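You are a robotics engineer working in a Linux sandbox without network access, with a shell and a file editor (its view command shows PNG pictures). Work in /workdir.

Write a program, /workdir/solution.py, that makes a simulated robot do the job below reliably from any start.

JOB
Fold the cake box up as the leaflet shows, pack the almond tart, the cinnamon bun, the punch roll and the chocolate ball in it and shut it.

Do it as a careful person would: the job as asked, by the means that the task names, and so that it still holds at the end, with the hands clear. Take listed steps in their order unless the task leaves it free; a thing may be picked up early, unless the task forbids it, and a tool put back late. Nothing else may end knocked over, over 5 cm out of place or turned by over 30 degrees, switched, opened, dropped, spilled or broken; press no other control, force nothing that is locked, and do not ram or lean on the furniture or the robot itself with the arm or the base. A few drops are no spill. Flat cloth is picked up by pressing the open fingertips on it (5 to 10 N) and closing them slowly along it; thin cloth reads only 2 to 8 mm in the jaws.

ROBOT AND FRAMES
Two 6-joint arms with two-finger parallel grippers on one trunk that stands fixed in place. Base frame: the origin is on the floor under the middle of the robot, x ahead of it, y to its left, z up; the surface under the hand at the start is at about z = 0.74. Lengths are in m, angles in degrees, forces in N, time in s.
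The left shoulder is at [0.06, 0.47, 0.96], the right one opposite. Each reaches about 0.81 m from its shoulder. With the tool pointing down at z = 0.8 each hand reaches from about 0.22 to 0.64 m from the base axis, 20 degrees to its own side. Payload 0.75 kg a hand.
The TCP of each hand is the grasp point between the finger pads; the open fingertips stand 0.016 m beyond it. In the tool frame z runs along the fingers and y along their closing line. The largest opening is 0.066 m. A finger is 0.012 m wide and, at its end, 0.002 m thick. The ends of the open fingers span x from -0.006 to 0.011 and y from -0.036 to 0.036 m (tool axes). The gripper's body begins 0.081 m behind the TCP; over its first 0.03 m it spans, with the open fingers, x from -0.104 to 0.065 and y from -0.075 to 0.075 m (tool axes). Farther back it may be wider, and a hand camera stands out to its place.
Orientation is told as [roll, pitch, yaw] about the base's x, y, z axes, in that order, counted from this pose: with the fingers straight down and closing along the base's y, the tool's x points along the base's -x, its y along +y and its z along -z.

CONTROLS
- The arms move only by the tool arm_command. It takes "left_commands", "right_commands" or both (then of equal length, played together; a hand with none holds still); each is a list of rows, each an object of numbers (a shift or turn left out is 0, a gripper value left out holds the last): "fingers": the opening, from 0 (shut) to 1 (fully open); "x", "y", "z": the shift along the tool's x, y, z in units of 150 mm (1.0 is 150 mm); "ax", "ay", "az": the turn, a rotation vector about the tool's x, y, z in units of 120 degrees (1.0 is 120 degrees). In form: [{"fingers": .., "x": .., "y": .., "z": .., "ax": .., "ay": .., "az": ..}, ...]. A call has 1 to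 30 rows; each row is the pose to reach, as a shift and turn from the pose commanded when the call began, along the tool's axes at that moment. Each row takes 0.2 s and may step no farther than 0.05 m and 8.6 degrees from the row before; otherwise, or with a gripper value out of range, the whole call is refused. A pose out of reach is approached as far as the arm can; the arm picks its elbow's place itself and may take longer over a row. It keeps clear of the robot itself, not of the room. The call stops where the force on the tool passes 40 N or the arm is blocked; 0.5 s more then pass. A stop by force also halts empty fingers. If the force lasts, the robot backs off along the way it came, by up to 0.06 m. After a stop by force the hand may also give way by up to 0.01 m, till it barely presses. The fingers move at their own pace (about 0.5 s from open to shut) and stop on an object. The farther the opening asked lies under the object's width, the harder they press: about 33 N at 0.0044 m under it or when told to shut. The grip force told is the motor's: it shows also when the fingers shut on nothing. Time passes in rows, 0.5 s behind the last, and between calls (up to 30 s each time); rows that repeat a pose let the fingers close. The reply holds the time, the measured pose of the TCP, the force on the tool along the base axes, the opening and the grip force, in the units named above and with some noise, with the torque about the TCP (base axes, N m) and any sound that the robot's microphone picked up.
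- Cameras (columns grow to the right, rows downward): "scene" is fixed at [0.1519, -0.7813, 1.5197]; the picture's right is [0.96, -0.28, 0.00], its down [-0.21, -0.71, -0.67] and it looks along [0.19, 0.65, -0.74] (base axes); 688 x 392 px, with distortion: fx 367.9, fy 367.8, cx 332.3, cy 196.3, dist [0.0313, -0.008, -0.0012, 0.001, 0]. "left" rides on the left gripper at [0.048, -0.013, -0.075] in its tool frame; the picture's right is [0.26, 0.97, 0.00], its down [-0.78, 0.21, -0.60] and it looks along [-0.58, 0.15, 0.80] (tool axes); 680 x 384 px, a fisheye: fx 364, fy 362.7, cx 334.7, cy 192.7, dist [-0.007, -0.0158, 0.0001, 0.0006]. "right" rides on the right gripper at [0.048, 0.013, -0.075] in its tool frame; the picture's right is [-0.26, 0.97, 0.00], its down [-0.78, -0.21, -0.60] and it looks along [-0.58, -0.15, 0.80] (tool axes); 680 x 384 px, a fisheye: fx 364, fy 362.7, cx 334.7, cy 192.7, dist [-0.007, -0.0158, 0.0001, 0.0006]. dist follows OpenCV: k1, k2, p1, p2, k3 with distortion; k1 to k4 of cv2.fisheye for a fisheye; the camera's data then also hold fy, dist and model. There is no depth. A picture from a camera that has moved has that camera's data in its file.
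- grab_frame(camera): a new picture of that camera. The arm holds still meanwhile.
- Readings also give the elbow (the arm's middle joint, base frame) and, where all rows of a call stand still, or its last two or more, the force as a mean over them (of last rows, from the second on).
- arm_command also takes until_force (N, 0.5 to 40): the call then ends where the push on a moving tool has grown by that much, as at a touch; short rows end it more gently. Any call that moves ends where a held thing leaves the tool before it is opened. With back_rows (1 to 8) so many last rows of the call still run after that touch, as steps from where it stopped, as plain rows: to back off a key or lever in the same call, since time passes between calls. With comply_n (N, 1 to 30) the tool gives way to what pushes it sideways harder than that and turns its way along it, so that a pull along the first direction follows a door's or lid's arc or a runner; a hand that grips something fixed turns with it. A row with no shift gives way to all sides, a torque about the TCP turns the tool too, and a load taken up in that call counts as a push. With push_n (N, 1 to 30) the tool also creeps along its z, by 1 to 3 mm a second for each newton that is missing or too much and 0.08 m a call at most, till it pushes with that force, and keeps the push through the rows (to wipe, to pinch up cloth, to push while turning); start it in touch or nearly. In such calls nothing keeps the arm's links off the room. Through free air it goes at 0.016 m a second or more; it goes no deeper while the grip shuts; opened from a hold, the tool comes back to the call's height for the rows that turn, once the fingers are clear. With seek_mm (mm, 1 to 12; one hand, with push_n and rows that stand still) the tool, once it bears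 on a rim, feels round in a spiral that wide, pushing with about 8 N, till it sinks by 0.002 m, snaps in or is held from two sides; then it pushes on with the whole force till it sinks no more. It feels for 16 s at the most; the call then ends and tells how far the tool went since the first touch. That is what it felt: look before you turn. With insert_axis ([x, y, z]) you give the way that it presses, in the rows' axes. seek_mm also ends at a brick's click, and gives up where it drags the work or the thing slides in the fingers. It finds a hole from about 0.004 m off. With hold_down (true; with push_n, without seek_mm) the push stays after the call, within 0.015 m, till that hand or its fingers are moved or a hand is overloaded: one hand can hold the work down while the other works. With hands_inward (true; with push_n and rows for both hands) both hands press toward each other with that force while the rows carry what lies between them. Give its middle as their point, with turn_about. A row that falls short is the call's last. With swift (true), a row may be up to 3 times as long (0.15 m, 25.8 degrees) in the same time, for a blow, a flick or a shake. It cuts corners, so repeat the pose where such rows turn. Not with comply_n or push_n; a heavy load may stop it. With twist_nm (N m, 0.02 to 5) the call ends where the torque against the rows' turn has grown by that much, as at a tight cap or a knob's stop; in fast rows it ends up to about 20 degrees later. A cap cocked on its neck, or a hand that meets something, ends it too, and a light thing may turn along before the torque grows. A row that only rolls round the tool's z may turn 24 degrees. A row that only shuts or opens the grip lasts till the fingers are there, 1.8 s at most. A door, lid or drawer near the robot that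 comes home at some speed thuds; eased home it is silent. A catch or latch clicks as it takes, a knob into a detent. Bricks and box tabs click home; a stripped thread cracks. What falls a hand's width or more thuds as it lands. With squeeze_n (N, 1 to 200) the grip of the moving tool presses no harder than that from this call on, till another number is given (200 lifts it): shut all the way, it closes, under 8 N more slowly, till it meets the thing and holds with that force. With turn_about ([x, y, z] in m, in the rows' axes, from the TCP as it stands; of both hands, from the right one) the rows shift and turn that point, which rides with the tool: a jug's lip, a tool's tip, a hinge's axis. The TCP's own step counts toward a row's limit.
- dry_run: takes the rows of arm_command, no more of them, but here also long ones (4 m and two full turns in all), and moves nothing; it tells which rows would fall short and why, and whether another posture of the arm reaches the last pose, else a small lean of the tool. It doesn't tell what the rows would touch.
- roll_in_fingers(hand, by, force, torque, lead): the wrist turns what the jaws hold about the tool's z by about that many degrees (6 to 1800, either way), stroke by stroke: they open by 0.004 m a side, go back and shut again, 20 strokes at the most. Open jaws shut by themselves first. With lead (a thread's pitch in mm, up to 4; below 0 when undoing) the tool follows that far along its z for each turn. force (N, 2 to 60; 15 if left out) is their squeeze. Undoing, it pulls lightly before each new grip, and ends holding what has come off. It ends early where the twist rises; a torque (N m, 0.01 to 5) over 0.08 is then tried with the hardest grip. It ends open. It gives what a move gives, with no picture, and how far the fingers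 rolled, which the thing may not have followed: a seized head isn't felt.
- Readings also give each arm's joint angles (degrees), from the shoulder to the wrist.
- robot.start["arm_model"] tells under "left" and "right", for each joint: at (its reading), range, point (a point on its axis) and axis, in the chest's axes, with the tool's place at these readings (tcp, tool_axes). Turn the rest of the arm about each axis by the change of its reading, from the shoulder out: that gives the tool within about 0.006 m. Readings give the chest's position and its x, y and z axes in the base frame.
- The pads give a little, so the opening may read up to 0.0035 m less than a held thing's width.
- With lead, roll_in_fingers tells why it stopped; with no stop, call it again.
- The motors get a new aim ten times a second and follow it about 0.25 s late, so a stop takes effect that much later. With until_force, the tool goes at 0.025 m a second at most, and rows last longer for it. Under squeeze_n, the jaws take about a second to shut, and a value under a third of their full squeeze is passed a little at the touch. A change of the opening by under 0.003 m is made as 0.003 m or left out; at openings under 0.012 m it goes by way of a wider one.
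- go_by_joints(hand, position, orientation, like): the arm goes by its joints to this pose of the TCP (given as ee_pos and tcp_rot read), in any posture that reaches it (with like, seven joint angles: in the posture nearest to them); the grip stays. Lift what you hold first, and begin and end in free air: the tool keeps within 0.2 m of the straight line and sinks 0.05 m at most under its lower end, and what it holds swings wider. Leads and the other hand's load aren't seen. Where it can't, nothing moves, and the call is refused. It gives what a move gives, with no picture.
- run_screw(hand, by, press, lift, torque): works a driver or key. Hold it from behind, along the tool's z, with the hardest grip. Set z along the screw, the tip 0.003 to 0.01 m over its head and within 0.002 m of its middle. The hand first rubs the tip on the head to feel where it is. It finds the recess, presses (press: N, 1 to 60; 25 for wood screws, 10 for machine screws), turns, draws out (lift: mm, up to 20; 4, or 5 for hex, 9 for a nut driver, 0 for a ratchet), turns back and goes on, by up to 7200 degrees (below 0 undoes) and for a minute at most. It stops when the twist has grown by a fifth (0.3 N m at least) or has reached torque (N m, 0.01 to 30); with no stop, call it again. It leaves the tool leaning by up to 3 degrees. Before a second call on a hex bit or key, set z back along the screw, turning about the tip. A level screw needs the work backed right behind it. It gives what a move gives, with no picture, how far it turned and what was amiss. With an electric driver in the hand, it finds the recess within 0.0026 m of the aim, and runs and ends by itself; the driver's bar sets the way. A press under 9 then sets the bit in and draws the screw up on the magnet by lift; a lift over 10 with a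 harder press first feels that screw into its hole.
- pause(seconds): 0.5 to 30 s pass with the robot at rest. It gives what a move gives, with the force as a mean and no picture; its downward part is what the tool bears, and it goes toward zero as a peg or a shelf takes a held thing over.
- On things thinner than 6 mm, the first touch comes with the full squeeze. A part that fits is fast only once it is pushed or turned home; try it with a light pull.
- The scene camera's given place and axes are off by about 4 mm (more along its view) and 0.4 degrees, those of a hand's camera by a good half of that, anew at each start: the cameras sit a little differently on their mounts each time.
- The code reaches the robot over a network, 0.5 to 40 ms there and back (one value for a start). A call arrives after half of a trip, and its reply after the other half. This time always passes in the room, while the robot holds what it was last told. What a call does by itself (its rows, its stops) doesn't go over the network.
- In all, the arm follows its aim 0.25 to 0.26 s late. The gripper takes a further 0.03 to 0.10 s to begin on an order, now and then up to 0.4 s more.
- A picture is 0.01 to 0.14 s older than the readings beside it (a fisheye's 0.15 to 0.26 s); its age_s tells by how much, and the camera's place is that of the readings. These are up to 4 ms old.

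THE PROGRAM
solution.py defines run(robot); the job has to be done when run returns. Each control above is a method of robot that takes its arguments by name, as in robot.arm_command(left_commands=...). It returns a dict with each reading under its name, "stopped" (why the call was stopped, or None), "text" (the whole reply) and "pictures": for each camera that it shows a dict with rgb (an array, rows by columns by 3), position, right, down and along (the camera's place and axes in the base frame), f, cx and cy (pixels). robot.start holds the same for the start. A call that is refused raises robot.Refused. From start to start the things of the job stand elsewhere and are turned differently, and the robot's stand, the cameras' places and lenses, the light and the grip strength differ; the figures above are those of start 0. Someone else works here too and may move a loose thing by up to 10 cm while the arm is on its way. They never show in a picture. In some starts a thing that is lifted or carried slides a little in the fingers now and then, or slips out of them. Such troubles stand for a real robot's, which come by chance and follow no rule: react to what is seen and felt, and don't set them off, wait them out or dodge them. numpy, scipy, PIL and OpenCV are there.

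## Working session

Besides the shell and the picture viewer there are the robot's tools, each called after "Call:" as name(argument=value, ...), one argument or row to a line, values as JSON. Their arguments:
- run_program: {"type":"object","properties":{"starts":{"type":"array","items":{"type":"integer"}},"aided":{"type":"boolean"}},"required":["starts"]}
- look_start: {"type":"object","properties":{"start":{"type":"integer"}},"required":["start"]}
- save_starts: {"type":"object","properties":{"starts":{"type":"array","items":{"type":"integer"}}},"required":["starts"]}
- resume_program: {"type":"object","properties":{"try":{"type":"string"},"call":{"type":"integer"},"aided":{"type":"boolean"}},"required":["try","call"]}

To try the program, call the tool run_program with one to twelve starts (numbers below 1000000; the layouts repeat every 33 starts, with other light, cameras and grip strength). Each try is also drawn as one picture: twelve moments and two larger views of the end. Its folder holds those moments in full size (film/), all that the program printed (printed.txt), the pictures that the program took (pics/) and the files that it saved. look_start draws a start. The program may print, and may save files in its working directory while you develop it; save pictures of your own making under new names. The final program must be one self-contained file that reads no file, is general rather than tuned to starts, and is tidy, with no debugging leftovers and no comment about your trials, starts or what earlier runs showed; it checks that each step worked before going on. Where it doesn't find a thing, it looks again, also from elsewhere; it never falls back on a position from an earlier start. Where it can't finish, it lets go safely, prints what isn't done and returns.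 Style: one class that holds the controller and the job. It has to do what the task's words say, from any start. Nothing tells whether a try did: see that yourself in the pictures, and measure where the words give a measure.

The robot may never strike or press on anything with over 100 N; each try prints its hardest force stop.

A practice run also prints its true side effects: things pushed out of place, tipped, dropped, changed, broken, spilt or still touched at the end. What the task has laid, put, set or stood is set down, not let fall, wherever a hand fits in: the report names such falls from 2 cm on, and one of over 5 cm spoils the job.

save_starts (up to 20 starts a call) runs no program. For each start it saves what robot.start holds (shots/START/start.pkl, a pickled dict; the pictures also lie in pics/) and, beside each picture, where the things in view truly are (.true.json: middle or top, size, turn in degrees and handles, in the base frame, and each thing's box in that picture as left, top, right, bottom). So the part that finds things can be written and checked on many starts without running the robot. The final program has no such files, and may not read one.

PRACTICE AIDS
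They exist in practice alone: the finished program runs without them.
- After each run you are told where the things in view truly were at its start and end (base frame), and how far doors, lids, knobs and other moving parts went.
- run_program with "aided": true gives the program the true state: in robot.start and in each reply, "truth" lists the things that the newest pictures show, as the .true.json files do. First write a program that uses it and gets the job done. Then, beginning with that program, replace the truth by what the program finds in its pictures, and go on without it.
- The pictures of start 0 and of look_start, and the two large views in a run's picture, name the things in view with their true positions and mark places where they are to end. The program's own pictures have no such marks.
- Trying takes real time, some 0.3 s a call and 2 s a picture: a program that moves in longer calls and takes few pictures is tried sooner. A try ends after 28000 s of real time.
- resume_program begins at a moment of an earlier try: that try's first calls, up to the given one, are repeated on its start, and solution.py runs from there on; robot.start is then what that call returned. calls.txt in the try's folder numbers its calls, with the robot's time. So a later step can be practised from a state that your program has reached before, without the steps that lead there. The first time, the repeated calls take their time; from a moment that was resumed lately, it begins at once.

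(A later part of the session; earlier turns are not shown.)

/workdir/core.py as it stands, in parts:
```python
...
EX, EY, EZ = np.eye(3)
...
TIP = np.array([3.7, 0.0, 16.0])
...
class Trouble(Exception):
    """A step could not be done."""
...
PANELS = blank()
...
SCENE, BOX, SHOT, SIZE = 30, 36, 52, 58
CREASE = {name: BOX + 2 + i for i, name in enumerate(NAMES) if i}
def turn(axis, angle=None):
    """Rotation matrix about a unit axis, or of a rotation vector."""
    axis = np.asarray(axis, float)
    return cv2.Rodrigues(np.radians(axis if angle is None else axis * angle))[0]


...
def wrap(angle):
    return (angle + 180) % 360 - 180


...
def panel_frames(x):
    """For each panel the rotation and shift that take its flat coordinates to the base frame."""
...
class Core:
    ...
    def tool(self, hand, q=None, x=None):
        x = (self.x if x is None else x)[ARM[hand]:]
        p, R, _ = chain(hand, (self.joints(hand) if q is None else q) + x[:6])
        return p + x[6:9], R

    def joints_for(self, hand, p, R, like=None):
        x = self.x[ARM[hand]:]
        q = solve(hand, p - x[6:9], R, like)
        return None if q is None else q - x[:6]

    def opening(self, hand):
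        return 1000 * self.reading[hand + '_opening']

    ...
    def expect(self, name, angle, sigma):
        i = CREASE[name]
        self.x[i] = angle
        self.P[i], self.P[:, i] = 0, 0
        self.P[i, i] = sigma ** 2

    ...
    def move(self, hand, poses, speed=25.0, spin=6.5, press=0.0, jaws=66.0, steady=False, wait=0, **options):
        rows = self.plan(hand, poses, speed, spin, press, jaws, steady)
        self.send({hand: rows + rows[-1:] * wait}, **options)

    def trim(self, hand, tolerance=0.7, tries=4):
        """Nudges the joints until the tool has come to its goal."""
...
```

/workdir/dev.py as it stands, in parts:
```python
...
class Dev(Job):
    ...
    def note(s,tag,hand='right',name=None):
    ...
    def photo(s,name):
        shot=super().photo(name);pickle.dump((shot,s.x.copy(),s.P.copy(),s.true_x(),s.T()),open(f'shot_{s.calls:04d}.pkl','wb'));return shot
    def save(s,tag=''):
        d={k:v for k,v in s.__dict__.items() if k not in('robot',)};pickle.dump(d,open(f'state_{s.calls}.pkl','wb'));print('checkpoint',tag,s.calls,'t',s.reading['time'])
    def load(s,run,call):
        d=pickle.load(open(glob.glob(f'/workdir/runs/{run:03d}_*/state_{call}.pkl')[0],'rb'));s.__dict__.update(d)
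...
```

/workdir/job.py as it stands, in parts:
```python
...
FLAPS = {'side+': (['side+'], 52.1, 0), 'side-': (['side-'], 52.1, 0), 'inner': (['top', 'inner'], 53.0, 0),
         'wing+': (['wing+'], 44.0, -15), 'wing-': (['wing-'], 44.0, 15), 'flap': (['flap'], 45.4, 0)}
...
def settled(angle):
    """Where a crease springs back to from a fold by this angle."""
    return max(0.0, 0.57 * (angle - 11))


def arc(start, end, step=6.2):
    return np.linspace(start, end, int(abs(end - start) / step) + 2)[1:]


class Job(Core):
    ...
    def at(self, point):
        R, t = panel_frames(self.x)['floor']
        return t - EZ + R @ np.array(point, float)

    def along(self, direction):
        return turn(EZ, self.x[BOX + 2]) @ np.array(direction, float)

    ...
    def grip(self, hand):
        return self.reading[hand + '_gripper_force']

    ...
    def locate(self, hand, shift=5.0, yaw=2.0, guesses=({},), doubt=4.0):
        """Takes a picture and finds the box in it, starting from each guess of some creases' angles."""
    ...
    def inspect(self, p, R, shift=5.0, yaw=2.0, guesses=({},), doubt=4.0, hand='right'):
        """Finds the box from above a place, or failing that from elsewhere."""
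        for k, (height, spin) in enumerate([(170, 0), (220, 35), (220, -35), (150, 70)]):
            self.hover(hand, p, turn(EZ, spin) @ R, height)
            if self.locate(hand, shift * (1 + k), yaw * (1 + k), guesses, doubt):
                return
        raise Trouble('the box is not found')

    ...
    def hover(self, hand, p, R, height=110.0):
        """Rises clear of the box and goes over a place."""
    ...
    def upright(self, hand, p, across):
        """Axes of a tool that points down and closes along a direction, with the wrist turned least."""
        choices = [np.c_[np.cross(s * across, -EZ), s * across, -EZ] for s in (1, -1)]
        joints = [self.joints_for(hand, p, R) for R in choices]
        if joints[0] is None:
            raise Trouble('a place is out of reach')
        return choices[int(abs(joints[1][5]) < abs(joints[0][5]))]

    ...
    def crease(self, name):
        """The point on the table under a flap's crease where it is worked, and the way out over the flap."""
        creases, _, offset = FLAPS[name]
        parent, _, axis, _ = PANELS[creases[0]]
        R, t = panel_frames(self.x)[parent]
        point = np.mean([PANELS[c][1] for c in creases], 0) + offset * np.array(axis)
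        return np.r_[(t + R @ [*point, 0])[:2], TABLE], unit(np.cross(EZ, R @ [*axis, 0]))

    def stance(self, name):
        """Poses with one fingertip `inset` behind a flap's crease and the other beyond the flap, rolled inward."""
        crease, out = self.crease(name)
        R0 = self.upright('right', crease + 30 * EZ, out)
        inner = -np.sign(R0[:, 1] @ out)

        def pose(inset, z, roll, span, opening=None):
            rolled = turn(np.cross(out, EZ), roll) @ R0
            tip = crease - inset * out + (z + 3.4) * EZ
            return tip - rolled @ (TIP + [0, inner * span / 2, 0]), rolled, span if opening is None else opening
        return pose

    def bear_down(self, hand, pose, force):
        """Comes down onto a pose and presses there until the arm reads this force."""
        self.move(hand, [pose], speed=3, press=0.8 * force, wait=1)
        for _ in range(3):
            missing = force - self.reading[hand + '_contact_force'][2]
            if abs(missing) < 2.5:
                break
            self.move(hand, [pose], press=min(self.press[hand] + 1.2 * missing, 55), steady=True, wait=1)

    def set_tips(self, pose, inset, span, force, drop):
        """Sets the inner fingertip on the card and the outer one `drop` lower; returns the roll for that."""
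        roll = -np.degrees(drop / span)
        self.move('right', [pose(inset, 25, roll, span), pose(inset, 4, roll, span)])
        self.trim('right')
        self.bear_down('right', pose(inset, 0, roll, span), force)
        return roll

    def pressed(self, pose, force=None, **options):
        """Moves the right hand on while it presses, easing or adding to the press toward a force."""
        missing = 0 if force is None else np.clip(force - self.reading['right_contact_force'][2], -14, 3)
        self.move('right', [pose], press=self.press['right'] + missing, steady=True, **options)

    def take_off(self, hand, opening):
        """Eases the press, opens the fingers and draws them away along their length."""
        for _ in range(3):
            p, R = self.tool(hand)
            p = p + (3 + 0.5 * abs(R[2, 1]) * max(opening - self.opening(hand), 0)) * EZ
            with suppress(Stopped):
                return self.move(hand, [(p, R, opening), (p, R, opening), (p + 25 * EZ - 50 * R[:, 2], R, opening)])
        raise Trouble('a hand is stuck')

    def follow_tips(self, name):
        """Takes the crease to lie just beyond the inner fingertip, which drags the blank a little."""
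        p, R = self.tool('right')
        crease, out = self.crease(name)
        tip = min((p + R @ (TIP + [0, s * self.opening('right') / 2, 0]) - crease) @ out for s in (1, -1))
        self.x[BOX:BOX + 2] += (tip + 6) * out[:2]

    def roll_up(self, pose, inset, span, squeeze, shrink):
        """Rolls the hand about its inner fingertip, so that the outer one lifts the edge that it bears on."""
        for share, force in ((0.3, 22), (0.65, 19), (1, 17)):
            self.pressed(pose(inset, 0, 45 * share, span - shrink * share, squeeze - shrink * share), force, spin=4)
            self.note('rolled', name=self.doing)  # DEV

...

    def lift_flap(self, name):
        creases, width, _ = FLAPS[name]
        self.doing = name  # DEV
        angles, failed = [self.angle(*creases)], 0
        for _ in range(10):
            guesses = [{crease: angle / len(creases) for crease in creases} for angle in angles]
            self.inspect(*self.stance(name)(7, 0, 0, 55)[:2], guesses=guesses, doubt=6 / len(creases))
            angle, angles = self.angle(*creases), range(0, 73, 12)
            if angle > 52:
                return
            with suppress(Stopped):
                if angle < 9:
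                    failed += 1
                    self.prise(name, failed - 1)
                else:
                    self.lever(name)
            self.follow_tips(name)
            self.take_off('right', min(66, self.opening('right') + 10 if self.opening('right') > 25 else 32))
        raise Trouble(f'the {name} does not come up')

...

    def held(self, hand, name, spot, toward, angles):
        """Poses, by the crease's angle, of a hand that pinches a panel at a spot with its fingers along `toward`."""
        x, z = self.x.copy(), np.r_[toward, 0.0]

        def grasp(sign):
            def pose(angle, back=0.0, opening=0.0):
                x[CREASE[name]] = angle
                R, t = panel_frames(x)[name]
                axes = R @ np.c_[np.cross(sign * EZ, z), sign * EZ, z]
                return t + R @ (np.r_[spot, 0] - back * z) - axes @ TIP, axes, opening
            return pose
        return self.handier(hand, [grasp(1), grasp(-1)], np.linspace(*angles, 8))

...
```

Call:
resume_program(
  try="035_start28",
  call=45,
  aided=true,
)

```text
start 28: the program ran to its end; ended at 466 s after 339 calls; force stops 0; side effects: none; picture: runs/038_start28/film.png
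truly, at the start (base frame, m): cake box middle [0.349, -0.249, 0.741], turned 167.0 degrees; almond tart middle [0.412, 0.036, 0.752], turned 81.0 degrees; cake box inside top [0.349, -0.25, 0.742], turned 167.0 degrees; cinnamon bun middle [0.583, 0.078, 0.753], turned -101.0 degrees; punch roll middle [0.266, 0.167, 0.752], turned 53.0 degrees; chocolate ball middle [0.298, 0.084, 0.756], turned -142.0 degrees; cake box right side middle [0.242, -0.225, 0.741], turned to -0.0 degrees (shut 90.0, open 0.0); cake box front wall middle [0.374, -0.138, 0.741], turned to -0.0 degrees (shut 90.0, open 0.0); cake box back wall middle [0.324, -0.359, 0.741], turned to -0.0 degrees (shut 90.0, open 0.0); cake box left side middle [0.456, -0.273, 0.741], turned to -0.0 degrees (shut 90.0, open 0.0); cake box right front ear middle [0.267, -0.113, 0.741], turned to -0.0 degrees (shut 90.0, open 0.0); cake box inner wall middle [0.386, -0.083, 0.741], turned to -0.0 degrees (shut 90.0, open 0.0); cake box wall top middle [0.38, -0.111, 0.741], turned to -0.0 degrees (shut 90.0, open 0.0); cake box right back ear middle [0.218, -0.334, 0.741], turned to 0.0 degrees (shut 90.0, open 0.0); cake box left front ear middle [0.481, -0.162, 0.741], turned to -0.0 degrees (shut 90.0, open 0.0); cake box left back ear middle [0.431, -0.382, 0.741], turned to 0.0 degrees (shut 90.0, open 0.0)
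truly, at the end (base frame, m): cake box middle [0.401, -0.298, 0.741], turned -171.0 degrees; almond tart middle [0.412, 0.036, 0.752], turned 81.0 degrees; cake box inside top [0.402, -0.299, 0.742], turned -171.0 degrees; cinnamon bun middle [0.583, 0.078, 0.753], turned -101.0 degrees; punch roll middle [0.266, 0.167, 0.752], turned 53.0 degrees; chocolate ball middle [0.298, 0.084, 0.756], turned -142.0 degrees; cake box inner wall middle [0.379, -0.148, 0.768], turned to 41.1 degrees (shut 90.0, open 0.0); cake box left front ear middle [0.45, -0.196, 0.773], turned to 71.9 degrees (shut 90.0, open 0.0); cake box wall top middle [0.38, -0.158, 0.743], turned to 29.1 degrees (shut 90.0, open 0.0); cake box right front ear middle [0.326, -0.217, 0.773], turned to 77.0 degrees (shut 90.0, open 0.0); cake box front wall middle [0.384, -0.186, 0.741], turned to 0.4 degrees (shut 90.0, open 0.0); cake box left side middle [0.491, -0.284, 0.766], turned to 75.3 degrees (shut 90.0, open 0.0); cake box right side middle [0.312, -0.312, 0.766], turned to 74.8 degrees (shut 90.0, open 0.0); cake box left back ear middle [0.508, -0.395, 0.766], turned to -1.1 degrees (shut 90.0, open 0.0); cake box back wall middle [0.418, -0.41, 0.741], turned to -0.0 degrees (shut 90.0, open 0.0); cake box right back ear middle [0.329, -0.423, 0.766], turned to -1.1 degrees (shut 90.0, open 0.0)
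truly, parts that move: cake box right side turns from 90 (shut) to 0 (open) degrees: -0 at the start, -0 to 144.8 on the way, 74.8 at the end; cake box front wall turns from 90 (shut) to 0 (open) degrees: -0 at the start, -8.8 to 1.5 on the way, 0.4 at the end; cake box back wall turns from 90 (shut) to 0 (open) degrees: -0 at the start, -2 to 0.7 on the way, -0 at the end; cake box left side turns from 90 (shut) to 0 (open) degrees: -0 at the start, -0 to 144.9 on the way, 75.3 at the end; cake box right front ear turns from 90 (shut) to 0 (open) degrees: -0 at the start, -5.3 to 151.3 on the way, 77 at the end; cake box inner wall turns from 90 (shut) to 0 (open) degrees: -0 at the start, -0.1 to 74.1 on the way, 41.1 at the end; cake box wall top turns from 90 (shut) to 0 (open) degrees: -0 at the start, -0.1 to 56.3 on the way, 29.1 at the end; cake box right back ear turns from 90 (shut) to 0 (open) degrees: 0 at the start, -5.3 to 0.1 on the way, -1.1 at the end
3.4) out (40.2, 29.5) op 54.8 g 3.0 F -1,22 | -0.1 10.5 38.9
[332] inner rolled: in (-6.4, 3.9) out (30.5, 39.5) op 51.3 g 0.1 F -1,16 | -0.0 11.4 54.9
[337] see right 0.97 box [ 394.7 -248.5  188.7] err [-0.1 -0.2  0.1] {'top': (11, 0), 'inner': (11, 23), 'ear+': (83, 78), 'ear-': (71, 68)} [0.82, 0.97, 0.96, 0.94, 0.69, 0.7, 0.7]
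[345] inner down: in (-9.1, 2.5) out (56.5, 2.4) op 65.6 g 0.0 F -2,23 | -0.0 0.4 23.4
[346] inner closed: in (-9.3, 2.7) out (47.4, 2.1) op 56.7 g 0.2 F 4,25 | -0.0 0.5 23.4
[347] inner closed: in (-9.0, 2.6) out (46.6, 2.3) op 55.6 g 8.0 F 2,27 | -0.1 0.6 24.1
[348] inner rolled: in (-9.2, 2.9) out (43.1, 14.8) op 53.7 g 4.9 F 2,22 | -0.1 3.2 38.4
[349] inner rolled: in (-9.2, 3.3) out (35.7, 28.1) op 51.3 g 0.1 F -3,23 | -0.1 11.0 49.9
[350] inner rolled: in (-7.7, 4.1) out (26.9, 37.7) op 48.3 g 1.7 F -2,15 | -0.0 9.5 64.7
[355] see right 0.37 box [ 399.7 -272.   188.6] err [-2.5 15.3  0.1] {'top': (32, 0), 'inner': (32, 29), 'ear+': (84, 77), 'ear-': (71, 68)} [0.23, 0.23, 0.23, 0.23, 0.23, 0.38, 0.33]
[358] see right 0.69 box [ 401.4 -280.8  188.6] err [-0.9  6.6  0. ] {'top': (20, 0), 'inner': (21, 29), 'ear+': (83, 77), 'ear-': (71, 68)} [0.47, 0.46, 0.46, 0.47, 0.61, 0.61, 0.58]
[361] see right 0.99 box [ 402.3 -287.3  188.5] err [-0.   0.  -0.1] {'top': (13, 0), 'inner': (13, 29), 'ear+': (83, 77), 'ear-': (71, 68)} [0.87, 0.92, 0.99, 0.97, 0.75, 0.58, 0.65]
[369] inner down: in (-11.2, 2.7) out (51.4, 2.3) op 62.6 g 0.1 F -1,24 | -0.0 0.4 29.0
[370] inner closed: in (-11.3, 2.5) out (43.8, 2.2) op 55.1 g 2.3 F 4,26 | -0.1 0.8 29.4
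[371] inner closed: in (-11.5, 2.7) out (40.6, 2.3) op 52.1 g 2.6 F 3,26 | -0.1 1.7 34.2
[372] inner closed: in (-11.3, 2.7) out (37.6, 2.3) op 48.9 g 2.2 F 3,26 | -0.1 3.0 38.1
[373] inner closed: in (-11.4, 2.7) out (34.2, 2.3) op 45.6 g 2.0 F 3,25 | -0.1 4.1 42.0
[374] inner closed: in (-11.3, 2.6) out (30.8, 2.2) op 42.1 g 1.4 F 3,23 | -0.1 5.0 45.6
[375] inner slid: in (-11.4, 2.8) out (3.2, 2.8) op 14.6 g 7.1 F 4,27 | -0.1 12.7 73.8
[376] inner rolled: in (-11.3, 3.1) out (1.9, 6.1) op 13.5 g 6.0 F 3,22 | -0.1 29.6 73.9
[377] inner rolled: in (-11.3, 3.3) out (-0.9, 9.0) op 11.9 g 4.2 F -2,23 | -0.1 55.8 64.6
[378] inner rolled: in (-8.8, 3.8) out (-1.7, 10.9) op 10.0 g 2.6 F 1,11 | -0.1 56.3 74.1
[384] see right 0.96 box [ 401.1 -298.6  188.9] err [-0.3 -0.7 -0. ] {'top': (34, 29), 'inner': (36, 41), 'ear+': (83, 77)} [0.69, 0.69, 0.68, 0.68, 0.67, 0.83, 0.96]
checkpoint  384 t 466.4
```

```bash
cd /workdir && cat runs/038_start28/printed.txt | cut -c1-200 | grep -v rolled | head -120
```

```text
[48] see right 0.99 box [ 387.8 -202.6  166.7] err [0.7 0.1 0.3] {'side-': (-2, 0)} 
[51] see right 1.00 box [ 387.8 -202.6  166.7] err [0.7 0.1 0.3] {} 
[58] side- down: in (-8.8, 2.4) out (54.1, 0.6) op 62.9 g 0.0 F -3,26 | 0.1
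[59] side- squeeze: in (-7.7, 2.4) out (51.7, 0.6) op 59.4 g 18.1 F 7,27 | 0.2
[67] see right 1.00 box [ 385.1 -203.2  166.7] err [0.7 0.2 0.3] {'side-': (2, 4)} [0.99, 1.0, 0.86, 0.87, 0.87, 0.61, 0.61]
[70] see right 0.94 box [ 385.  -203.5  166.8] err [ 0.6 -0.1  0.3] {} 
[77] side- down: in (-6.1, 2.6) out (56.5, 1.8) op 62.6 g 0.1 F -3,28 | 4.5
[78] side- squeeze: in (-5.8, 2.5) out (51.4, 1.7) op 57.2 g 11.0 F 5,26 | 4.8
[86] see right 0.95 box [ 381.7 -202.1  166.6] err [-0.   0.5  0.1] {'side-': (19, 21)} [0.82, 0.94, 0.95, 0.92, 0.89, 0.9, 0.6]
[94] side- down: in (-9.9, 2.7) out (55.7, 2.3) op 65.6 g 0.0 F -1,23 | 20.7
[95] side- closed: in (-9.6, 2.5) out (47.4, 1.9) op 57.0 g 1.8 F 3,24 | 20.9
[96] side- closed: in (-9.5, 2.6) out (46.9, 2.4) op 56.4 g 11.5 F 1,25 | 21.3
[104] see right 1.00 box [ 382.8 -200.9  166.4] err [-0.3  0.5 -0. ] {'side-': (34, 34)} [0.88, 0.99, 0.99, 0.98, 0.99, 0.98, 0.6]
[112] side- down: in (-9.9, 2.7) out (47.9, 2.6) op 57.8 g 0.0 F 1,25 | 34.1
[113] side- closed: in (-9.7, 2.8) out (41.3, 2.5) op 51.0 g 0.8 F 4,28 | 34.1
[114] side- closed: in (-9.9, 2.6) out (37.9, 2.2) op 47.8 g 2.9 F 2,27 | 39.0
[115] side- closed: in (-9.8, 2.5) out (35.0, 2.0) op 44.8 g 3.6 F 2,30 | 43.1
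[116] side- closed: in (-9.9, 2.5) out (31.9, 2.1) op 41.8 g 2.3 F 4,28 | 47.6
[117] side- slid: in (-10.0, 2.5) out (3.0, 2.5) op 13.0 g 2.6 F 3,27 | 82.4
[126] see right 0.89 box [ 371.5 -199.4  167.8] err [0.3 0.3 0.2] {'side-': (68, 68)} [0.58, 0.58, 0.58, 0.58, 0.88, 0.9, 0.9]
[131] pinched: tips [-90.   -1.5  37.5] [-90.8  -1.5  37.4] op 0.8 g 28.7 F [-3. -2. -0.] | box [ 369.  -200.4  168. ] 0 {'side-': 79}
[132] bent: tips [-53.4  -1.7  22.3] [-53.9  -1.7  23.3] op 1.1 g 29.3 F [-0. -1.  6.] | box [ 371.8 -200.7  166.7] 0 {'side-': 145, 'ear-': -6, 'heel-': -6}
[138] see right 0.84 box [ 372.4 -201.6  168.1] err [0.8 0.6 0.3] {'side-': (75, 76)} 
checkpoint  138 t 162.5
[143] pinched: tips [-88.6  -0.7  35.9] [-89.4  -0.7  35.8] op 0.8 g 29.2 F [-2. -3. -0.] | box [ 369.9 -202.   168.2] 0 {'side-': 81}
[144] carried: tips [-87.9  -1.1  36. ] [-88.7  -1.1  35.9] op 0.8 g 28.3 F [6. 6. 4.] | box [ 388.2 -201.9  179.6] 0 {'side-': 82}
[149] see right 0.94 box [ 388.3 -201.3  179.7] err [0.1 0.6 0.1] {'side-': (77, 76)} 
checkpoint  149 t 174.8
[152] see right 0.97 box [ 388.8 -201.3  179.5] err [ 0.7  0.5 -0. ] {'side+': (-3, 0)} 
[155] see right 0.89 box [ 388.6 -201.1  179.5] err [ 0.4  0.8 -0. ] {} 
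[162] side+ down: in (-7.1, 3.1) out (55.3, 2.0) op 62.4 g 0.0 F 6,26 | 0.1
[163] side+ squeeze: in (-6.9, 3.1) out (51.2, 2.2) op 58.1 g 14.9 F 7,28 | 0.4
[171] see right 0.97 box [ 389.5 -200.2  179.7] err [ 0.9  0.9 -0.2] {'side+': (-2, 1)} [0.97, 0.98, 0.88, 0.87, 0.7, 0.7, 0.78]
[174] see right 0.95 box [ 389.3 -200.4  179.6] err [ 0.7  0.7 -0.2] {} 
[181] side+ down: in (-9.1, 2.9) out (53.3, 2.1) op 62.4 g 0.0 F 5,25 | 0.9
[182] side+ squeeze: in (-8.1, 3.0) out (51.0, 2.4) op 59.1 g 17.5 F 5,29 | 1.1
[190] see right 1.00 box [ 390.9 -199.8  179.7] err [ 1.4  1.  -0. ] {'side+': (6, 8)} [1.0, 0.99, 0.94, 0.93, 0.69, 0.68, 0.76]
[193] see right 0.94 box [ 390.5 -200.   179.7] err [ 1.   0.9 -0. ] {} 
[200] side+ down: in (-8.1, 3.0) out (54.3, 1.2) op 62.4 g 0.0 F 4,25 | 8.5
[201] side+ squeeze: in (-7.7, 2.9) out (50.3, 1.3) op 58.1 g 11.9 F 4,24 | 8.6
[204] STOP stopped in row 4 (right hand): the held thing left the tool; the commanded pose is now the measured one: tips [119.1  -1.6  40. ] [83.4 -1.7  4.7] op 50.2 g 0.0 F [ 0.  1. -0.] | box [ 393.
[209] see right 0.99 box [ 397.2 -200.3  179.4] err [ 1.5 -0.3  0.1] {'side+': (26, 26)} [0.91, 0.92, 0.99, 0.95, 0.71, 0.67, 0.72]
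[217] side+ down: in (-9.2, 3.0) out (53.4, 3.1) op 62.6 g 0.0 F 4,23 | 25.9
[218] side+ closed: in (-9.3, 3.2) out (44.7, 3.1) op 54.0 g 0.5 F 5,23 | 26.1
[219] side+ closed: in (-9.3, 3.2) out (44.4, 3.5) op 53.7 g 8.3 F 5,24 | 26.6
[227] see right 0.97 box [ 397.6 -199.3  179.5] err [1.4 0.  0.1] {'side+': (36, 37)} [0.85, 0.82, 0.96, 0.97, 0.96, 0.78, 0.77]
[235] side+ down: in (-9.4, 3.1) out (47.0, 3.2) op 56.4 g 0.0 F 5,23 | 37.0
[236] side+ closed: in (-8.9, 3.4) out (40.0, 3.3) op 48.9 g 0.0 F 6,24 | 36.9
[237] side+ closed: in (-9.1, 3.2) out (36.8, 3.4) op 45.9 g 0.1 F 7,23 | 41.0
[238] side+ closed: in (-9.0, 3.2) out (33.9, 3.3) op 42.9 g 0.2 F 6,23 | 45.1
[239] side+ slid: in (-9.2, 3.0) out (3.0, 3.1) op 12.2 g 0.2 F 7,24 | 82.5
[248] see right 0.98 box [ 410.2 -198.   178.7] err [2.  0.  0.1] {'side+': (66, 66)} [0.71, 0.71, 0.7, 0.7, 0.72, 0.95, 0.94]
[253] pinched: tips [92.   2.  38.9] [91.2  2.  39.1] op 0.8 g 29.2 F [-2. -2.  1.] | box [ 413.3 -198.2  178.4] 0 {'side+': 78, 'side-': 75}
[254] bent: tips [53.2  1.7 24.4] [52.6  1.7 23.4] op 1.1 g 29.5 F [10.  5.  5.] | box [ 410.6 -195.   179.1] 0 {'side+': 145, 'side-': 75, 'ear+': -5, 'heel+': -5}
[260] see right 0.88 box [ 412.  -195.9  178.4] err [ 1.4 -0.1  0.1] {'side+': (76, 75)} 
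checkpoint  260 t 304.7
[265] pinched: tips [-88.1  -1.1  37.9] [-88.9  -1.1  37.8] op 0.8 g 28.8 F [-4. -1. -0.] | box [ 413.8 -195.2  178.2] 0 {'side+': 75, 'side-': 82}
[266] carried: tips [-88.2  -1.6  37.6] [-89.   -1.7  37.5] op 0.8 g 29.4 F [-8. -3.  6.] | box [ 372.8 -211.   179.4] 0 {'side+': 75, 'side-': 82}
[271] see right 0.93 box [ 373.2 -211.1  179.5] err [ 0.5 -0.1  0.1] {'side-': (76, 76)} 
checkpoint  271 t 317.8
[276] pinched: tips [ -85.3 -119.6   35.6] [ -84.5 -119.6   35.7] op 0.8 g 28.9 F [4. 4. 1.] | box [ 374.2 -212.   180. ] 1 {'side+': 74, 'side-': 88}
[277] bent: tips [-62.2 -58.1  38.1] [-62.8 -57.6  38.1] op 0.8 g 29.4 F [6. 2. 3.] | box [ 402.  -228.6  195.9] 1 {'side+': 74, 'side-': 90, 'ear-': 142}
[283] see right 0.10 box [ 375.7 -207.6  179.3] err [-27.3  25.1 -16.6] {'ear-': (88, 68)} 
[286] see right 0.95 box [ 403.2 -232.   195.8] err [ 0.2  0.6 -0.1] {'ear-': (72, 68)} 
[290] pinched: tips [  85.3 -118.6   36.2] [  84.5 -118.6   36.3] op 0.8 g 28.8 F [5. 4. 2.] | box [ 403.3 -233.4  195. ] 2 {'side+': 88, 'side-': 75, 'ear-': 68}
[291] bent: tips [ 66.8 -55.5  37.7] [ 67.8 -55.   37.7] op 1.1 g 29.2 F [-5. -3. -1.] | box [ 393.8 -243.8  188.6] 1 {'side+': 90, 'side-': 75, 'ear+': 151, 'ear-': 68}
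[297] see right 0.91 box [ 396.2 -244.5  188.6] err [1.6 0.4 0.2] {'ear+': (86, 78), 'ear-': (72, 68)} 
checkpoint  297 t 362.0
[300] see right 0.95 box [ 394.3 -244.9  188.5] err [-0.3  0.1  0.1] {'top': (0, 0), 'inner': (0, 0), 'ear+': (86, 78), 'ear-': (72, 68)} 
[303] see right 0.84 box [ 394.  -244.8  188.2] err [-0.5  0.2 -0.1] {'ear+': (83, 78), 'ear-': (72, 68)} 
[310] inner down: in (-9.6, 2.7) out (55.6, 1.1) op 65.3 g 0.1 F 1,26 | -0.0 0.5 0.0
[311] inner squeeze: in (-8.8, 2.7) out (52.4, 1.0) op 61.3 g 20.8 F 5,27 | -0.1 0.7 -0.1
[314] STOP stopped in row 4 (right hand): the held thing left the tool; the commanded pose is now the measured one: tips [   1.3 -176.7   40.7] [   0.5 -139.8    4.4] op 51.8 g 0.1 F [-0. -1.  2.] | b
[319] see right 0.91 box [ 394.5 -245.2  188.6] err [-0.2  0.7  0.1] {'top': (7, 0), 'inner': (6, 14), 'ear+': (83, 78), 'ear-': (71, 68)} [0.86, 0.91, 0.9, 0.66, 0.66, 0.66, 0.67]
[327] inner down: in (-7.7, 2.6) out (57.9, 2.4) op 65.6 g 0.1 F 4,25 | -0.0 0.5 13.8
[328] inner closed: in (-7.5, 2.6) out (51.4, 1.9) op 58.9 g 1.0 F 2,26 | -0.1 0.6 13.8
[329] inner closed: in (-7.7, 2.4) out (50.1, 2.1) op 57.8 g 8.5 F 5,27 | -0.1 0.6 14.3
[337] see right 0.97 box [ 394.7 -248.5  188.7] err [-0.1 -0.2  0.1] {'top': (11, 0), 'inner': (11, 23), 'ear+': (83, 78), 'ear-': (71, 68)} [0.82, 0.97, 0.96, 0.94, 0.69, 0.7, 0.7]
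[345] inner down: in (-9.1, 2.5) out (56.5, 2.4) op 65.6 g 0.0 F -2,23 | -0.0 0.4 23.4
[346] inner closed: in (-9.3, 2.7) out (47.4, 2.1) op 56.7 g 0.2 F 4,25 | -0.0 0.5 23.4
[347] inner closed: in (-9.0, 2.6) out (46.6, 2.3) op 55.6 g 8.0 F 2,27 | -0.1 0.6 24.1
[355] see right 0.37 box [ 399.7 -272.   188.6] err [-2.5 15.3  0.1] {'top': (32, 0), 'inner': (32, 29), 'ear+': (84, 77), 'ear-': (71, 68)} [0.23, 0.23, 0.23, 0.23, 0.23, 0.38, 0.33]
[358] see right 0.69 box [ 401.4 -280.8  188.6] err [-0.9  6.6  0. ] {'top': (20, 0), 'inner': (21, 29), 'ear+': (83, 77), 'ear-': (71, 68)} [0.47, 0.46, 0.46, 0.47, 0.61, 0.61, 0.58]
[361] see right 0.99 box [ 402.3 -287.3  188.5] err [-0.   0.  -0.1] {'top': (13, 0), 'inner': (13, 29), 'ear+': (83, 77), 'ear-': (71, 68)} [0.87, 0.92, 0.99, 0.97, 0.75, 0.58, 0.65]
[369] inner down: in (-11.2, 2.7) out (51.4, 2.3) op 62.6 g 0.1 F -1,24 | -0.0 0.4 29.0
[370] inner closed: in (-11.3, 2.5) out (43.8, 2.2) op 55.1 g 2.3 F 4,26 | -0.1 0.8 29.4
[371] inner closed: in (-11.5, 2.7) out (40.6, 2.3) op 52.1 g 2.6 F 3,26 | -0.1 1.7 34.2
[372] inner closed: in (-11.3, 2.7) out (37.6, 2.3) op 48.9 g 2.2 F 3,26 | -0.1 3.0 38.1
[373] inner closed: in (-11.4, 2.7) out (34.2, 2.3) op 45.6 g 2.0 F 3,25 | -0.1 4.1 42.0
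[374] inner closed: in (-11.3, 2.6) out (30.8, 2.2) op 42.1 g 1.4 F 3,23 | -0.1 5.0 45.6
[375] inner slid: in (-11.4, 2.8) out (3.2, 2.8) op 14.6 g 7.1 F 4,27 | -0.1 12.7 73.8
[384] see right 0.96 box [ 401.1 -298.6  188.9] err [-0.3 -0.7 -0. ] {'top': (34, 29), 'inner': (36, 41), 'ear+': (83, 77)} [0.69, 0.69, 0.68, 0.68, 0.67, 0.83, 0.96]
checkpoint  384 t 466.4
```

View /workdir/runs/038_start28/film.png

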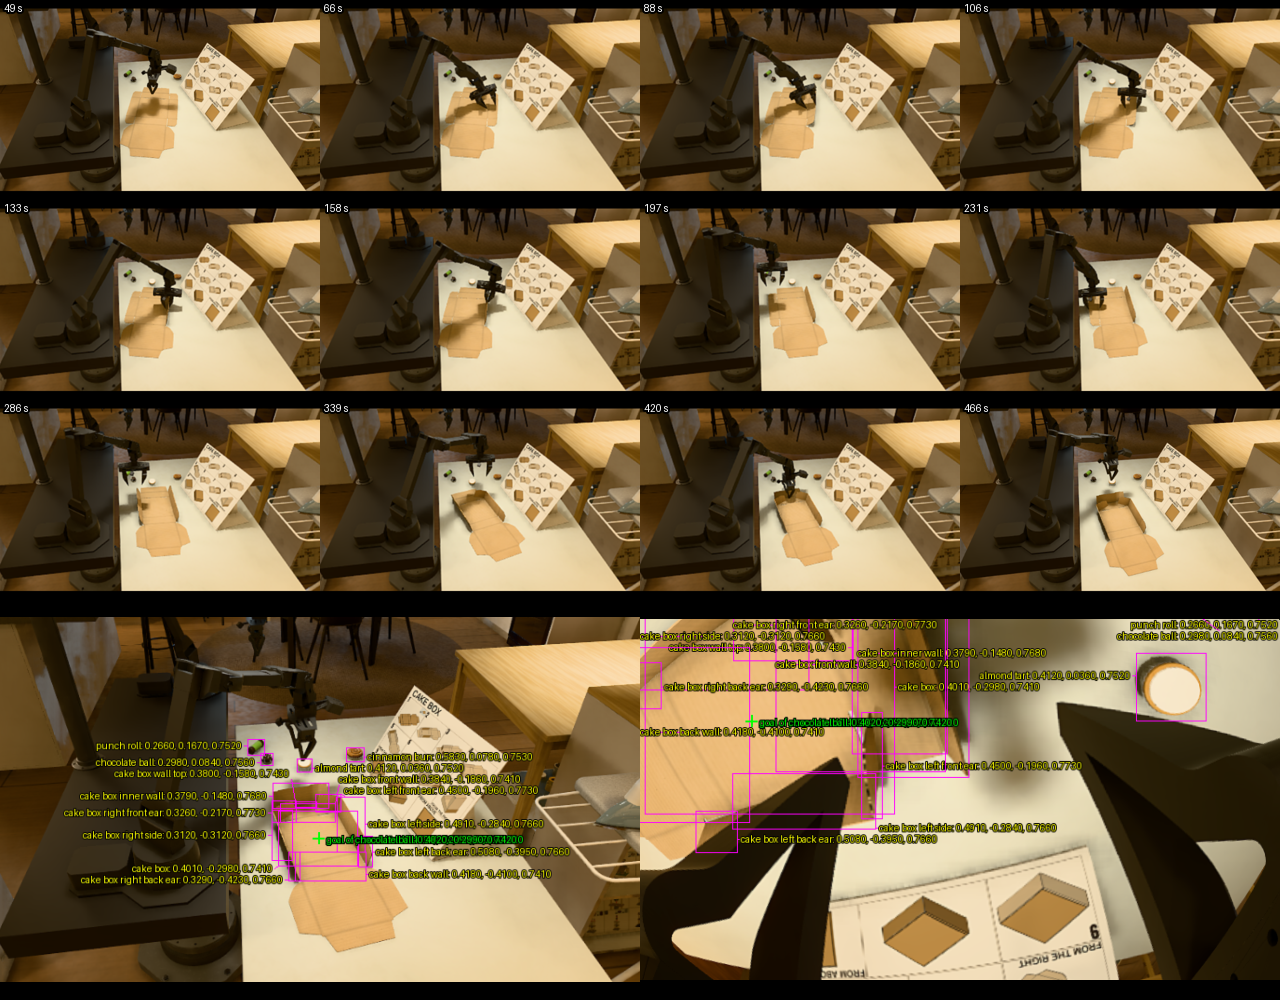

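```bash
cd /workdir && cat runs/038_start28/printed.txt | cut -c1-150 | grep -B1 rolled | grep -v '^--' | head -70
```

```text
[59] side- squeeze: in (-7.7, 2.4) out (51.7, 0.6) op 59.4 g 18.1 F 7,27 | 0.2
[60] side- rolled: in (-7.9, 3.0) out (49.5, 16.3) op 58.9 g 15.6 F 4,24 | 17.5
[61] side- rolled: in (-6.0, 3.4) out (39.8, 28.3) op 52.1 g 0.0 F -1,22 | 4.5
[62] side- rolled: in (-6.4, 3.6) out (30.6, 39.5) op 51.6 g 0.1 F -3,20 | 4.5
[78] side- squeeze: in (-5.8, 2.5) out (51.4, 1.7) op 57.2 g 11.0 F 5,26 | 4.8
[79] side- rolled: in (-5.9, 3.0) out (49.4, 15.5) op 56.7 g 10.0 F 3,25 | 20.3
[80] side- rolled: in (-6.1, 3.4) out (42.4, 30.1) op 55.4 g 5.5 F -2,23 | 38.2
[81] side- rolled: in (-2.3, 3.9) out (34.6, 39.5) op 51.3 g 0.1 F 1,15 | 51.2
[96] side- closed: in (-9.5, 2.6) out (46.9, 2.4) op 56.4 g 11.5 F 1,25 | 21.3
[97] side- rolled: in (-9.8, 2.9) out (44.0, 15.0) op 55.1 g 6.7 F 2,24 | 37.5
[98] side- rolled: in (-9.9, 3.5) out (35.7, 28.6) op 52.1 g 3.7 F -4,21 | 57.3
[99] side- rolled: in (-9.9, 3.8) out (26.0, 38.6) op 50.0 g 0.1 F -3,19 | 74.0
[117] side- slid: in (-10.0, 2.5) out (3.0, 2.5) op 13.0 g 2.6 F 3,27 | 82.4
[118] side- rolled: in (-9.8, 2.9) out (1.8, 5.6) op 11.9 g 1.8 F 2,24 | 96.3
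[119] side- rolled: in (-10.1, 3.6) out (-1.1, 8.6) op 10.3 g 0.5 F -1,20 | 114.0
[120] side- rolled: in (-8.4, 3.9) out (-3.2, 9.0) op 7.3 g 0.1 F -1,19 | 127.7
[163] side+ squeeze: in (-6.9, 3.1) out (51.2, 2.2) op 58.1 g 14.9 F 7,28 | 0.4
[164] side+ rolled: in (-6.7, 3.0) out (43.7, 14.6) op 51.8 g 0.1 F 6,21 | 0.9
[165] side+ rolled: in (-6.9, 3.6) out (38.0, 27.7) op 51.0 g 0.0 F 8,20 | 0.9
[166] side+ rolled: in (-7.2, 3.7) out (29.0, 38.4) op 50.2 g 0.1 F 10,21 | 0.9
[182] side+ squeeze: in (-8.1, 3.0) out (51.0, 2.4) op 59.1 g 17.5 F 5,29 | 1.1
[183] side+ rolled: in (-8.1, 3.1) out (49.0, 16.2) op 58.6 g 15.4 F 9,25 | 16.8
[184] side+ rolled: in (-6.7, 3.5) out (38.5, 27.8) op 51.3 g 0.1 F 7,18 | 8.5
[185] side+ rolled: in (-7.0, 3.9) out (29.5, 38.7) op 50.5 g 0.0 F 10,20 | 8.5
[201] side+ squeeze: in (-7.7, 2.9) out (50.3, 1.3) op 58.1 g 11.9 F 4,24 | 8.6
[202] side+ rolled: in (-7.6, 3.4) out (47.9, 16.2) op 57.0 g 9.0 F 9,28 | 25.6
[203] side+ rolled: in (-6.3, 3.6) out (41.7, 29.8) op 54.8 g 8.1 F 10,22 | 43.1
[219] side+ closed: in (-9.3, 3.2) out (44.4, 3.5) op 53.7 g 8.3 F 5,24 | 26.6
[220] side+ rolled: in (-9.0, 3.2) out (41.5, 14.9) op 51.8 g 8.3 F 5,23 | 42.4
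[221] side+ rolled: in (-9.1, 3.6) out (34.0, 27.2) op 49.1 g 0.1 F 6,22 | 61.4
[222] side+ rolled: in (-9.1, 3.9) out (24.8, 36.8) op 47.3 g 0.1 F 7,18 | 77.6
[239] side+ slid: in (-9.2, 3.0) out (3.0, 3.1) op 12.2 g 0.2 F 7,24 | 82.5
[240] side+ rolled: in (-9.3, 3.4) out (1.5, 6.0) op 11.1 g 0.2 F 7,23 | 96.4
[241] side+ rolled: in (-9.4, 3.7) out (-1.4, 8.1) op 9.2 g 0.1 F 6,20 | 114.9
[242] side+ rolled: in (-9.4, 4.0) out (-3.9, 9.3) op 7.6 g 0.1 F 11,20 | 129.6
[311] inner squeeze: in (-8.8, 2.7) out (52.4, 1.0) op 61.3 g 20.8 F 5,27 | -0.1 0.7 -0.1
[312] inner rolled: in (-6.9, 3.0) out (50.2, 16.6) op 58.6 g 13.2 F 5,24 | -0.1 8.2 9.7
[313] inner rolled: in (-5.6, 3.3) out (43.9, 30.4) op 56.4 g 6.6 F 1,21 | -0.1 13.9 21.0
[329] inner closed: in (-7.7, 2.4) out (50.1, 2.1) op 57.8 g 8.5 F 5,27 | -0.1 0.6 14.3
[330] inner rolled: in (-7.9, 2.9) out (47.4, 15.6) op 56.7 g 5.2 F 2,23 | -0.1 4.7 26.3
[331] inner rolled: in (-8.0, 3.4) out (40.2, 29.5) op 54.8 g 3.0 F -1,22 | -0.1 10.5 38.9
[332] inner rolled: in (-6.4, 3.9) out (30.5, 39.5) op 51.3 g 0.1 F -1,16 | -0.0 11.4 54.9
[347] inner closed: in (-9.0, 2.6) out (46.6, 2.3) op 55.6 g 8.0 F 2,27 | -0.1 0.6 24.1
[348] inner rolled: in (-9.2, 2.9) out (43.1, 14.8) op 53.7 g 4.9 F 2,22 | -0.1 3.2 38.4
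[349] inner rolled: in (-9.2, 3.3) out (35.7, 28.1) op 51.3 g 0.1 F -3,23 | -0.1 11.0 49.9
[350] inner rolled: in (-7.7, 4.1) out (26.9, 37.7) op 48.3 g 1.7 F -2,15 | -0.0 9.5 64.7
[375] inner slid: in (-11.4, 2.8) out (3.2, 2.8) op 14.6 g 7.1 F 4,27 | -0.1 12.7 73.8
[376] inner rolled: in (-11.3, 3.1) out (1.9, 6.1) op 13.5 g 6.0 F 3,22 | -0.1 29.6 73.9
[377] inner rolled: in (-11.3, 3.3) out (-0.9, 9.0) op 11.9 g 4.2 F -2,23 | -0.1 55.8 64.6
[378] inner rolled: in (-8.8, 3.8) out (-1.7, 10.9) op 10.0 g 2.6 F 1,11 | -0.1 56.3 74.1
```

```bash
cd /workdir && python3 - <<'EOF'
s=open('job.py').read()
def rep(a,b,new):
    global s
    i=s.index(a);j=s.index(b,i) if b else len(s);s=s[:i]+new+s[j:]
rep("    def stance(","    def bear_down(",'''    def straddle(self, hand, origin, out, outer=False):
        """Poses with the fingers closing along `out`: the inner (or outer) fingertip at (u, z), rolled inward."""
        R0 = self.upright(hand, origin + 60 * EZ, out)
        side = np.sign(R0[:, 1] @ out) * (1 if outer else -1)

        def pose(u, z, roll, span, opening=None):
            rolled = turn(np.cross(out, EZ), roll) @ R0
            tip = origin + u * out + z * EZ
            return tip - rolled @ (TIP + [0, side * span / 2, 0]), rolled, span if opening is None else opening
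        return pose

    def stance(self, name):
        """Poses with one fingertip `inset` behind a flap's crease and the other beyond the flap."""
        pose = self.straddle('right', *self.crease(name))
        return lambda inset, z, *rest: pose(-inset, z + 3.4, *rest)

''')
rep("    def set_tips(","    def pressed(",'''    def set_tips(self, pose, inset, span, force, drop):
        """Sets the inner fingertip on the card and the outer one `drop` lower; returns the roll for that."""
        asked = 0.7 * drop
        roll = -np.degrees(asked / span)
        self.move('right', [pose(inset, 25, roll, span), pose(inset, 4, roll, span)])
        self.trim('right')
        self.bear_down('right', pose(inset, 0, roll, span), force)
        for _ in range(3):
            tilt = self.tool('right')[1][2, 1] * np.sign(pose(inset, 0, -10, span)[1][2, 1])
            missing = drop - tilt * self.opening('right')
            if missing < 0.25 or asked > drop + 0.6:
                break
            asked += missing + 0.1
            roll = -np.degrees(asked / span)
            self.pressed(pose(inset, 0, roll, span), wait=1)
        return roll

''')
rep("    def take_off(","    def follow_tips(",'''    def take_off(self, hand, opening):
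        """Eases the press, opens the fingers about the lower one and draws them away along their length."""
        for _ in range(3):
            p, R = self.tool(hand)
            p = p + 3 * EZ + R[:, 1] * np.clip(R[2, 1] / 0.4, -1, 1) * max(opening - self.opening(hand), 0) / 2
            with suppress(Stopped):
                return self.move(hand, [(p, R, opening), (p, R, opening), (p + 25 * EZ - 50 * R[:, 2], R, opening)])
        raise Trouble('a hand is stuck')

''')
rep("    def roll_up(","    def lift_flap(",'''    def roll_up(self, pose, inset, span, squeeze):
        """Rolls the hand about its inner fingertip, so that the outer one lifts the edge that it bears on."""
        for roll, force in ((14, 23), (29, 20), (45, 18)):
            if roll > 20 and self.grip('right') < 7:
                squeeze -= 3.1
            self.pressed(pose(inset, 0, roll, span - roll / 15, squeeze), force, spin=4)
            self.note('rolled', name=self.doing)  # DEV

    def prise(self, name, attempt):
        """Lifts a flat flap: its edge is squeezed toward a fingertip behind the crease, and the hand rolls."""
        width, inset = FLAPS[name][1], 7.5
        self.hover('right', *self.stance(name)(inset, 0, 0, 55)[:2], 70)
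        self.locate('right', 1, 0.3)
        pose = self.stance(name)
        roll = self.set_tips(pose, inset, width + inset + 4, 27, (1.6, 2.0, 1.2)[attempt % 3])
        self.note('down', name=name)  # DEV
        span, squeeze = width + inset - 1.5, width + inset - 3.5
        for _ in range(3):
            self.pressed(pose(inset, 0, roll, span, squeeze), wait=1)
            self.note('squeeze', name=name)  # DEV
            missing = 9.5 - self.grip('right')
            if abs(missing) < 2.5:
                break
            if abs(missing) < 8:
                self.pressed(pose(inset, 0, roll, span, squeeze + 5), wait=1)
            squeeze -= 0.37 * missing
        self.roll_up(pose, inset, span, squeeze)
        self.pressed(pose(inset, 0, 45, min(66, width + inset + 6)), wait=1)

    def lever(self, name):
        """Folds a flap whose edge stands off the table: closes on it as far as it gives way, then rolls."""
        creases, width, _ = FLAPS[name]
        pose, inset, angle = self.stance(name), 9, self.angle(*creases)
        self.hover('right', *pose(inset, 0, 0, 55)[:2])
        span = width * np.cos(np.radians(angle)) + inset
        self.set_tips(pose, inset, min(66, span + 6), 24, 0)
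        self.note('down', name=name)  # DEV
        span += 1
        while span > 0.66 * width + inset and self.grip('right') < 5:
            span -= 3.2
            self.pressed(pose(inset, 0, 0, span + 0.5, span), wait=1)
            self.note('closed', name=name)  # DEV
        if self.grip('right') >= 5:
            self.roll_up(pose, inset, self.opening('right'), span)
            return self.pressed(pose(inset, 0, 45, min(66, width + inset + 5)), wait=1)
        self.pressed(pose(inset, 0, 0, inset + 3), jaws=3.5, wait=1)
        self.note('slid', name=name)  # DEV
        for roll, force in ((22, 22), (45, 19), (3, 19)):
            self.pressed(pose(inset, 0, roll, inset + 3 - roll / 15), force)
            self.note('rolled', name=name)  # DEV
        self.pressed(pose(inset, 0, 0, 45), jaws=10)

''')
s=s.replace("self.take_off('right', min(66, self.opening('right') + 10 if self.opening('right') > 25 else 32))","self.take_off('right', 66)")
rep("    def held(",None,'''    def held(self, hand, name, spot, toward, end):
        """Poses of a hand that pinches a panel at a spot, with its fingers along `toward`.

        Their share runs from 0, the box as it is, to 1, with the entries of the state that `end` gives as (from, to).
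        """
        x, z = self.x.copy(), np.r_[toward, 0.0]

        def grasp(sign):
            def pose(share, back=0.0, opening=0.0, lift=0.0):
                for i, (first, last) in end.items():
                    x[i] = first + share * (last - first)
                R, t = panel_frames(x)[name]
                axes = R @ np.c_[np.cross(sign * EZ, z), sign * EZ, z]
                return t + R @ (np.r_[spot, 0] - back * z) - axes @ TIP + lift * EZ, axes, opening
            return pose

        def twist(pose):
            joints = [self.joints_for(hand, *pose(share)[:2]) for share in np.linspace(0, 1, 8)]
            return np.inf if any(q is None for q in joints) else abs(np.unwrap([q[5] for q in joints], period=360)).max()
        best = min(grasp(1), grasp(-1), key=twist)
        if twist(best) > 172:
            raise Trouble('a place is out of reach')
        return best

    def pinch(self, hand, pose, gap):
        self.hover(hand, *pose(0, 60)[:2])
        self.move(hand, [pose(0, 40, gap), pose(0, 0, gap)])
        self.trim(hand, 1.5, 2)
        self.move(hand, [pose(0)], wait=2, squeeze_n=200)
        self.note('pinched', hand)  # DEV

    def bend(self, name, spot, toward, start, most, gap, press=0.0):
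        """Pinches a standing panel and turns it past upright, so that it springs back to about upright."""
        pose = self.held('right', name, spot, toward, {CREASE[name]: (start, most)})
        rest, step = (settled(most) + 1 - start) / (most - start), 6.2 / (most - start)
        with suppress(Stopped):
            self.pinch('right', pose, gap)
            self.move('right', [pose(share) for share in arc(0, 1, step)], spin=7, press=press, wait=1)
            self.note('bent')  # DEV
            self.move('right', [pose(share) for share in arc(1, rest, step)], spin=7, press=press)
        self.take_off('right', 24)

    def fold_wall(self, name):
        """Folds a side, a wing or the lid's flap up from flat."""
        _, point, axis, _ = PANELS[name]
        out = np.array([-axis[1], axis[0]])
        spot = point + FLAPS[name][2] * np.array(axis) + (FLAPS[name][1] - 16) * out
        self.lift_flap(name)
        self.bend(name, spot, -out, 79, 148, 40)
        self.inspect(*self.stance(name)(7, 0, 0, 55)[:2], guesses=[{name: 76}], doubt=6)

    def fold_ear(self, name):
        """Turns an ear or heel of a standing side inward."""
        side, (x, y) = PANELS[name][:2]
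        spot, stood = np.sign([x, y]) * [118.5, 117.7], self.angle(side)
        self.x[CREASE[side]] = max(stood, 88)
        self.bend(name, spot, (-np.sign(x), 0), self.angle(name), 155, 36, press=7)
        self.expect(side, stood, 4)
        p = self.at(np.sign([x, y, 0]) * [60, 85, 0])
        self.inspect(p, self.upright('right', p + 100 * EZ, self.along(EX)), 10, 5, [{name: 76}], 8)

    def carry(self, place, name='side-'):
        """Takes the box by a standing side to (x, y, yaw)."""
        hand, s, stands = 'right', 1 if name == 'side+' else -1, max(self.angle(name), 82)
        origin = self.x[BOX:BOX + 3].copy()
        place = np.r_[place[:2], origin[2] + wrap(place[2] - origin[2])]
        end = {BOX + i: (origin[i], place[i]) for i in range(3)}
        pose = self.held(hand, name, (119 * s, 0), (-s, 0), {**end, CREASE[name]: (stands, stands)})
        with suppress(Stopped):
            self.pinch(hand, pose, 40)
            self.move(hand, [pose(share, lift=3) for share in np.linspace(0, 1, 4)] + [pose(1)], speed=15, spin=4, wait=1)
            self.x[BOX:BOX + 3] = place
            self.note('carried')  # DEV
        self.take_off(hand, 24)
        self.survey()

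    def survey(self, **options):
        p = self.at([0, 0, 0])
        self.inspect(p, self.upright('right', p + 100 * EZ, self.along(EX)), **options)

    # ---- the front wall

    def hold_floor(self):
        """Presses the box's floor with the right hand, which leans back to leave room for the left."""
        R = turn(self.along(EX), -35) @ np.c_[self.along(-EY), self.along(-EX), -EZ]
        p = self.at([0, 22, 5]) - R @ TIP
        self.hover('right', p, R, 130)
        self.move('right', [(p + 20 * EZ, R, 66), (p + 5 * EZ, R, 66)])
        self.bear_down('right', (p, R, 66), 20)

    def raise_front(self):
        """Lifts the front wall by the inner wall, which leaves both of them standing off the table."""
        fold = self.angle('top', 'inner')
        end = {CREASE['front']: (self.angle('front'), 80), CREASE['top']: (fold / 2, 6), CREASE['inner']: (fold / 2, 6)}
        pose = self.held('left', 'inner', (0, -176), (0, 1), end)
        self.pinch('left', pose, 36)
        self.move('left', [pose(share) for share in arc(0, 1, 0.1)], wait=1)
        self.note('raised', 'left')  # DEV
        self.move('left', [pose(share) for share in arc(1, 0.5, 0.1)])
        self.take_off('left', 30)
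        self.note('off', 'left')  # DEV

    def roll_front(self):
        """One fingertip pushes the front wall upright, the other rolls the inner wall over the ears and down."""
        pose = self.straddle('left', self.at([0, -87.1, 0]), self.along(-EY), outer=True)
        self.hover('left', *pose(110, 32, -45, 45)[:2], 130)
        self.move('left', [pose(110, 60, -45, 45), pose(110, 32, -45, 45)])
        for u in (70, 45, 20, 0):
            self.move('left', [pose(u, 32, -45, 45)], speed=10)
            self.note('push', 'left')  # DEV
        for roll, span in ((-42, 34), (-30, 28), (-16, 22), (-6, 14), (0, 0)):
            self.move('left', [pose(0.5, 30, roll, max(span, 7), span)], spin=5, jaws=4, wait=1)
            self.note('sleeve', 'left')  # DEV
        self.take_off('left', 30)
        self.note('off', 'left')  # DEV
''')
s=s.replace("def arc(start, end, step=6.2):","def arc(start, end, step):")
open('job.py','w').write(s)
EOF
cat > solution.py <<'EOF'
import sys;sys.path.insert(0,'/workdir')
from dev import *
def run(robot):
    s=Dev(robot);s.load(38,384)
    s.carry(np.array([335,-140,180.]));s.save()
    s.hold_floor();s.note('hold');s.save()
    s.raise_front();s.photo('scene');s.save()
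    s.roll_front();s.photo('scene');s.photo('left');s.save()
EOF
```

```text
(no output)
```

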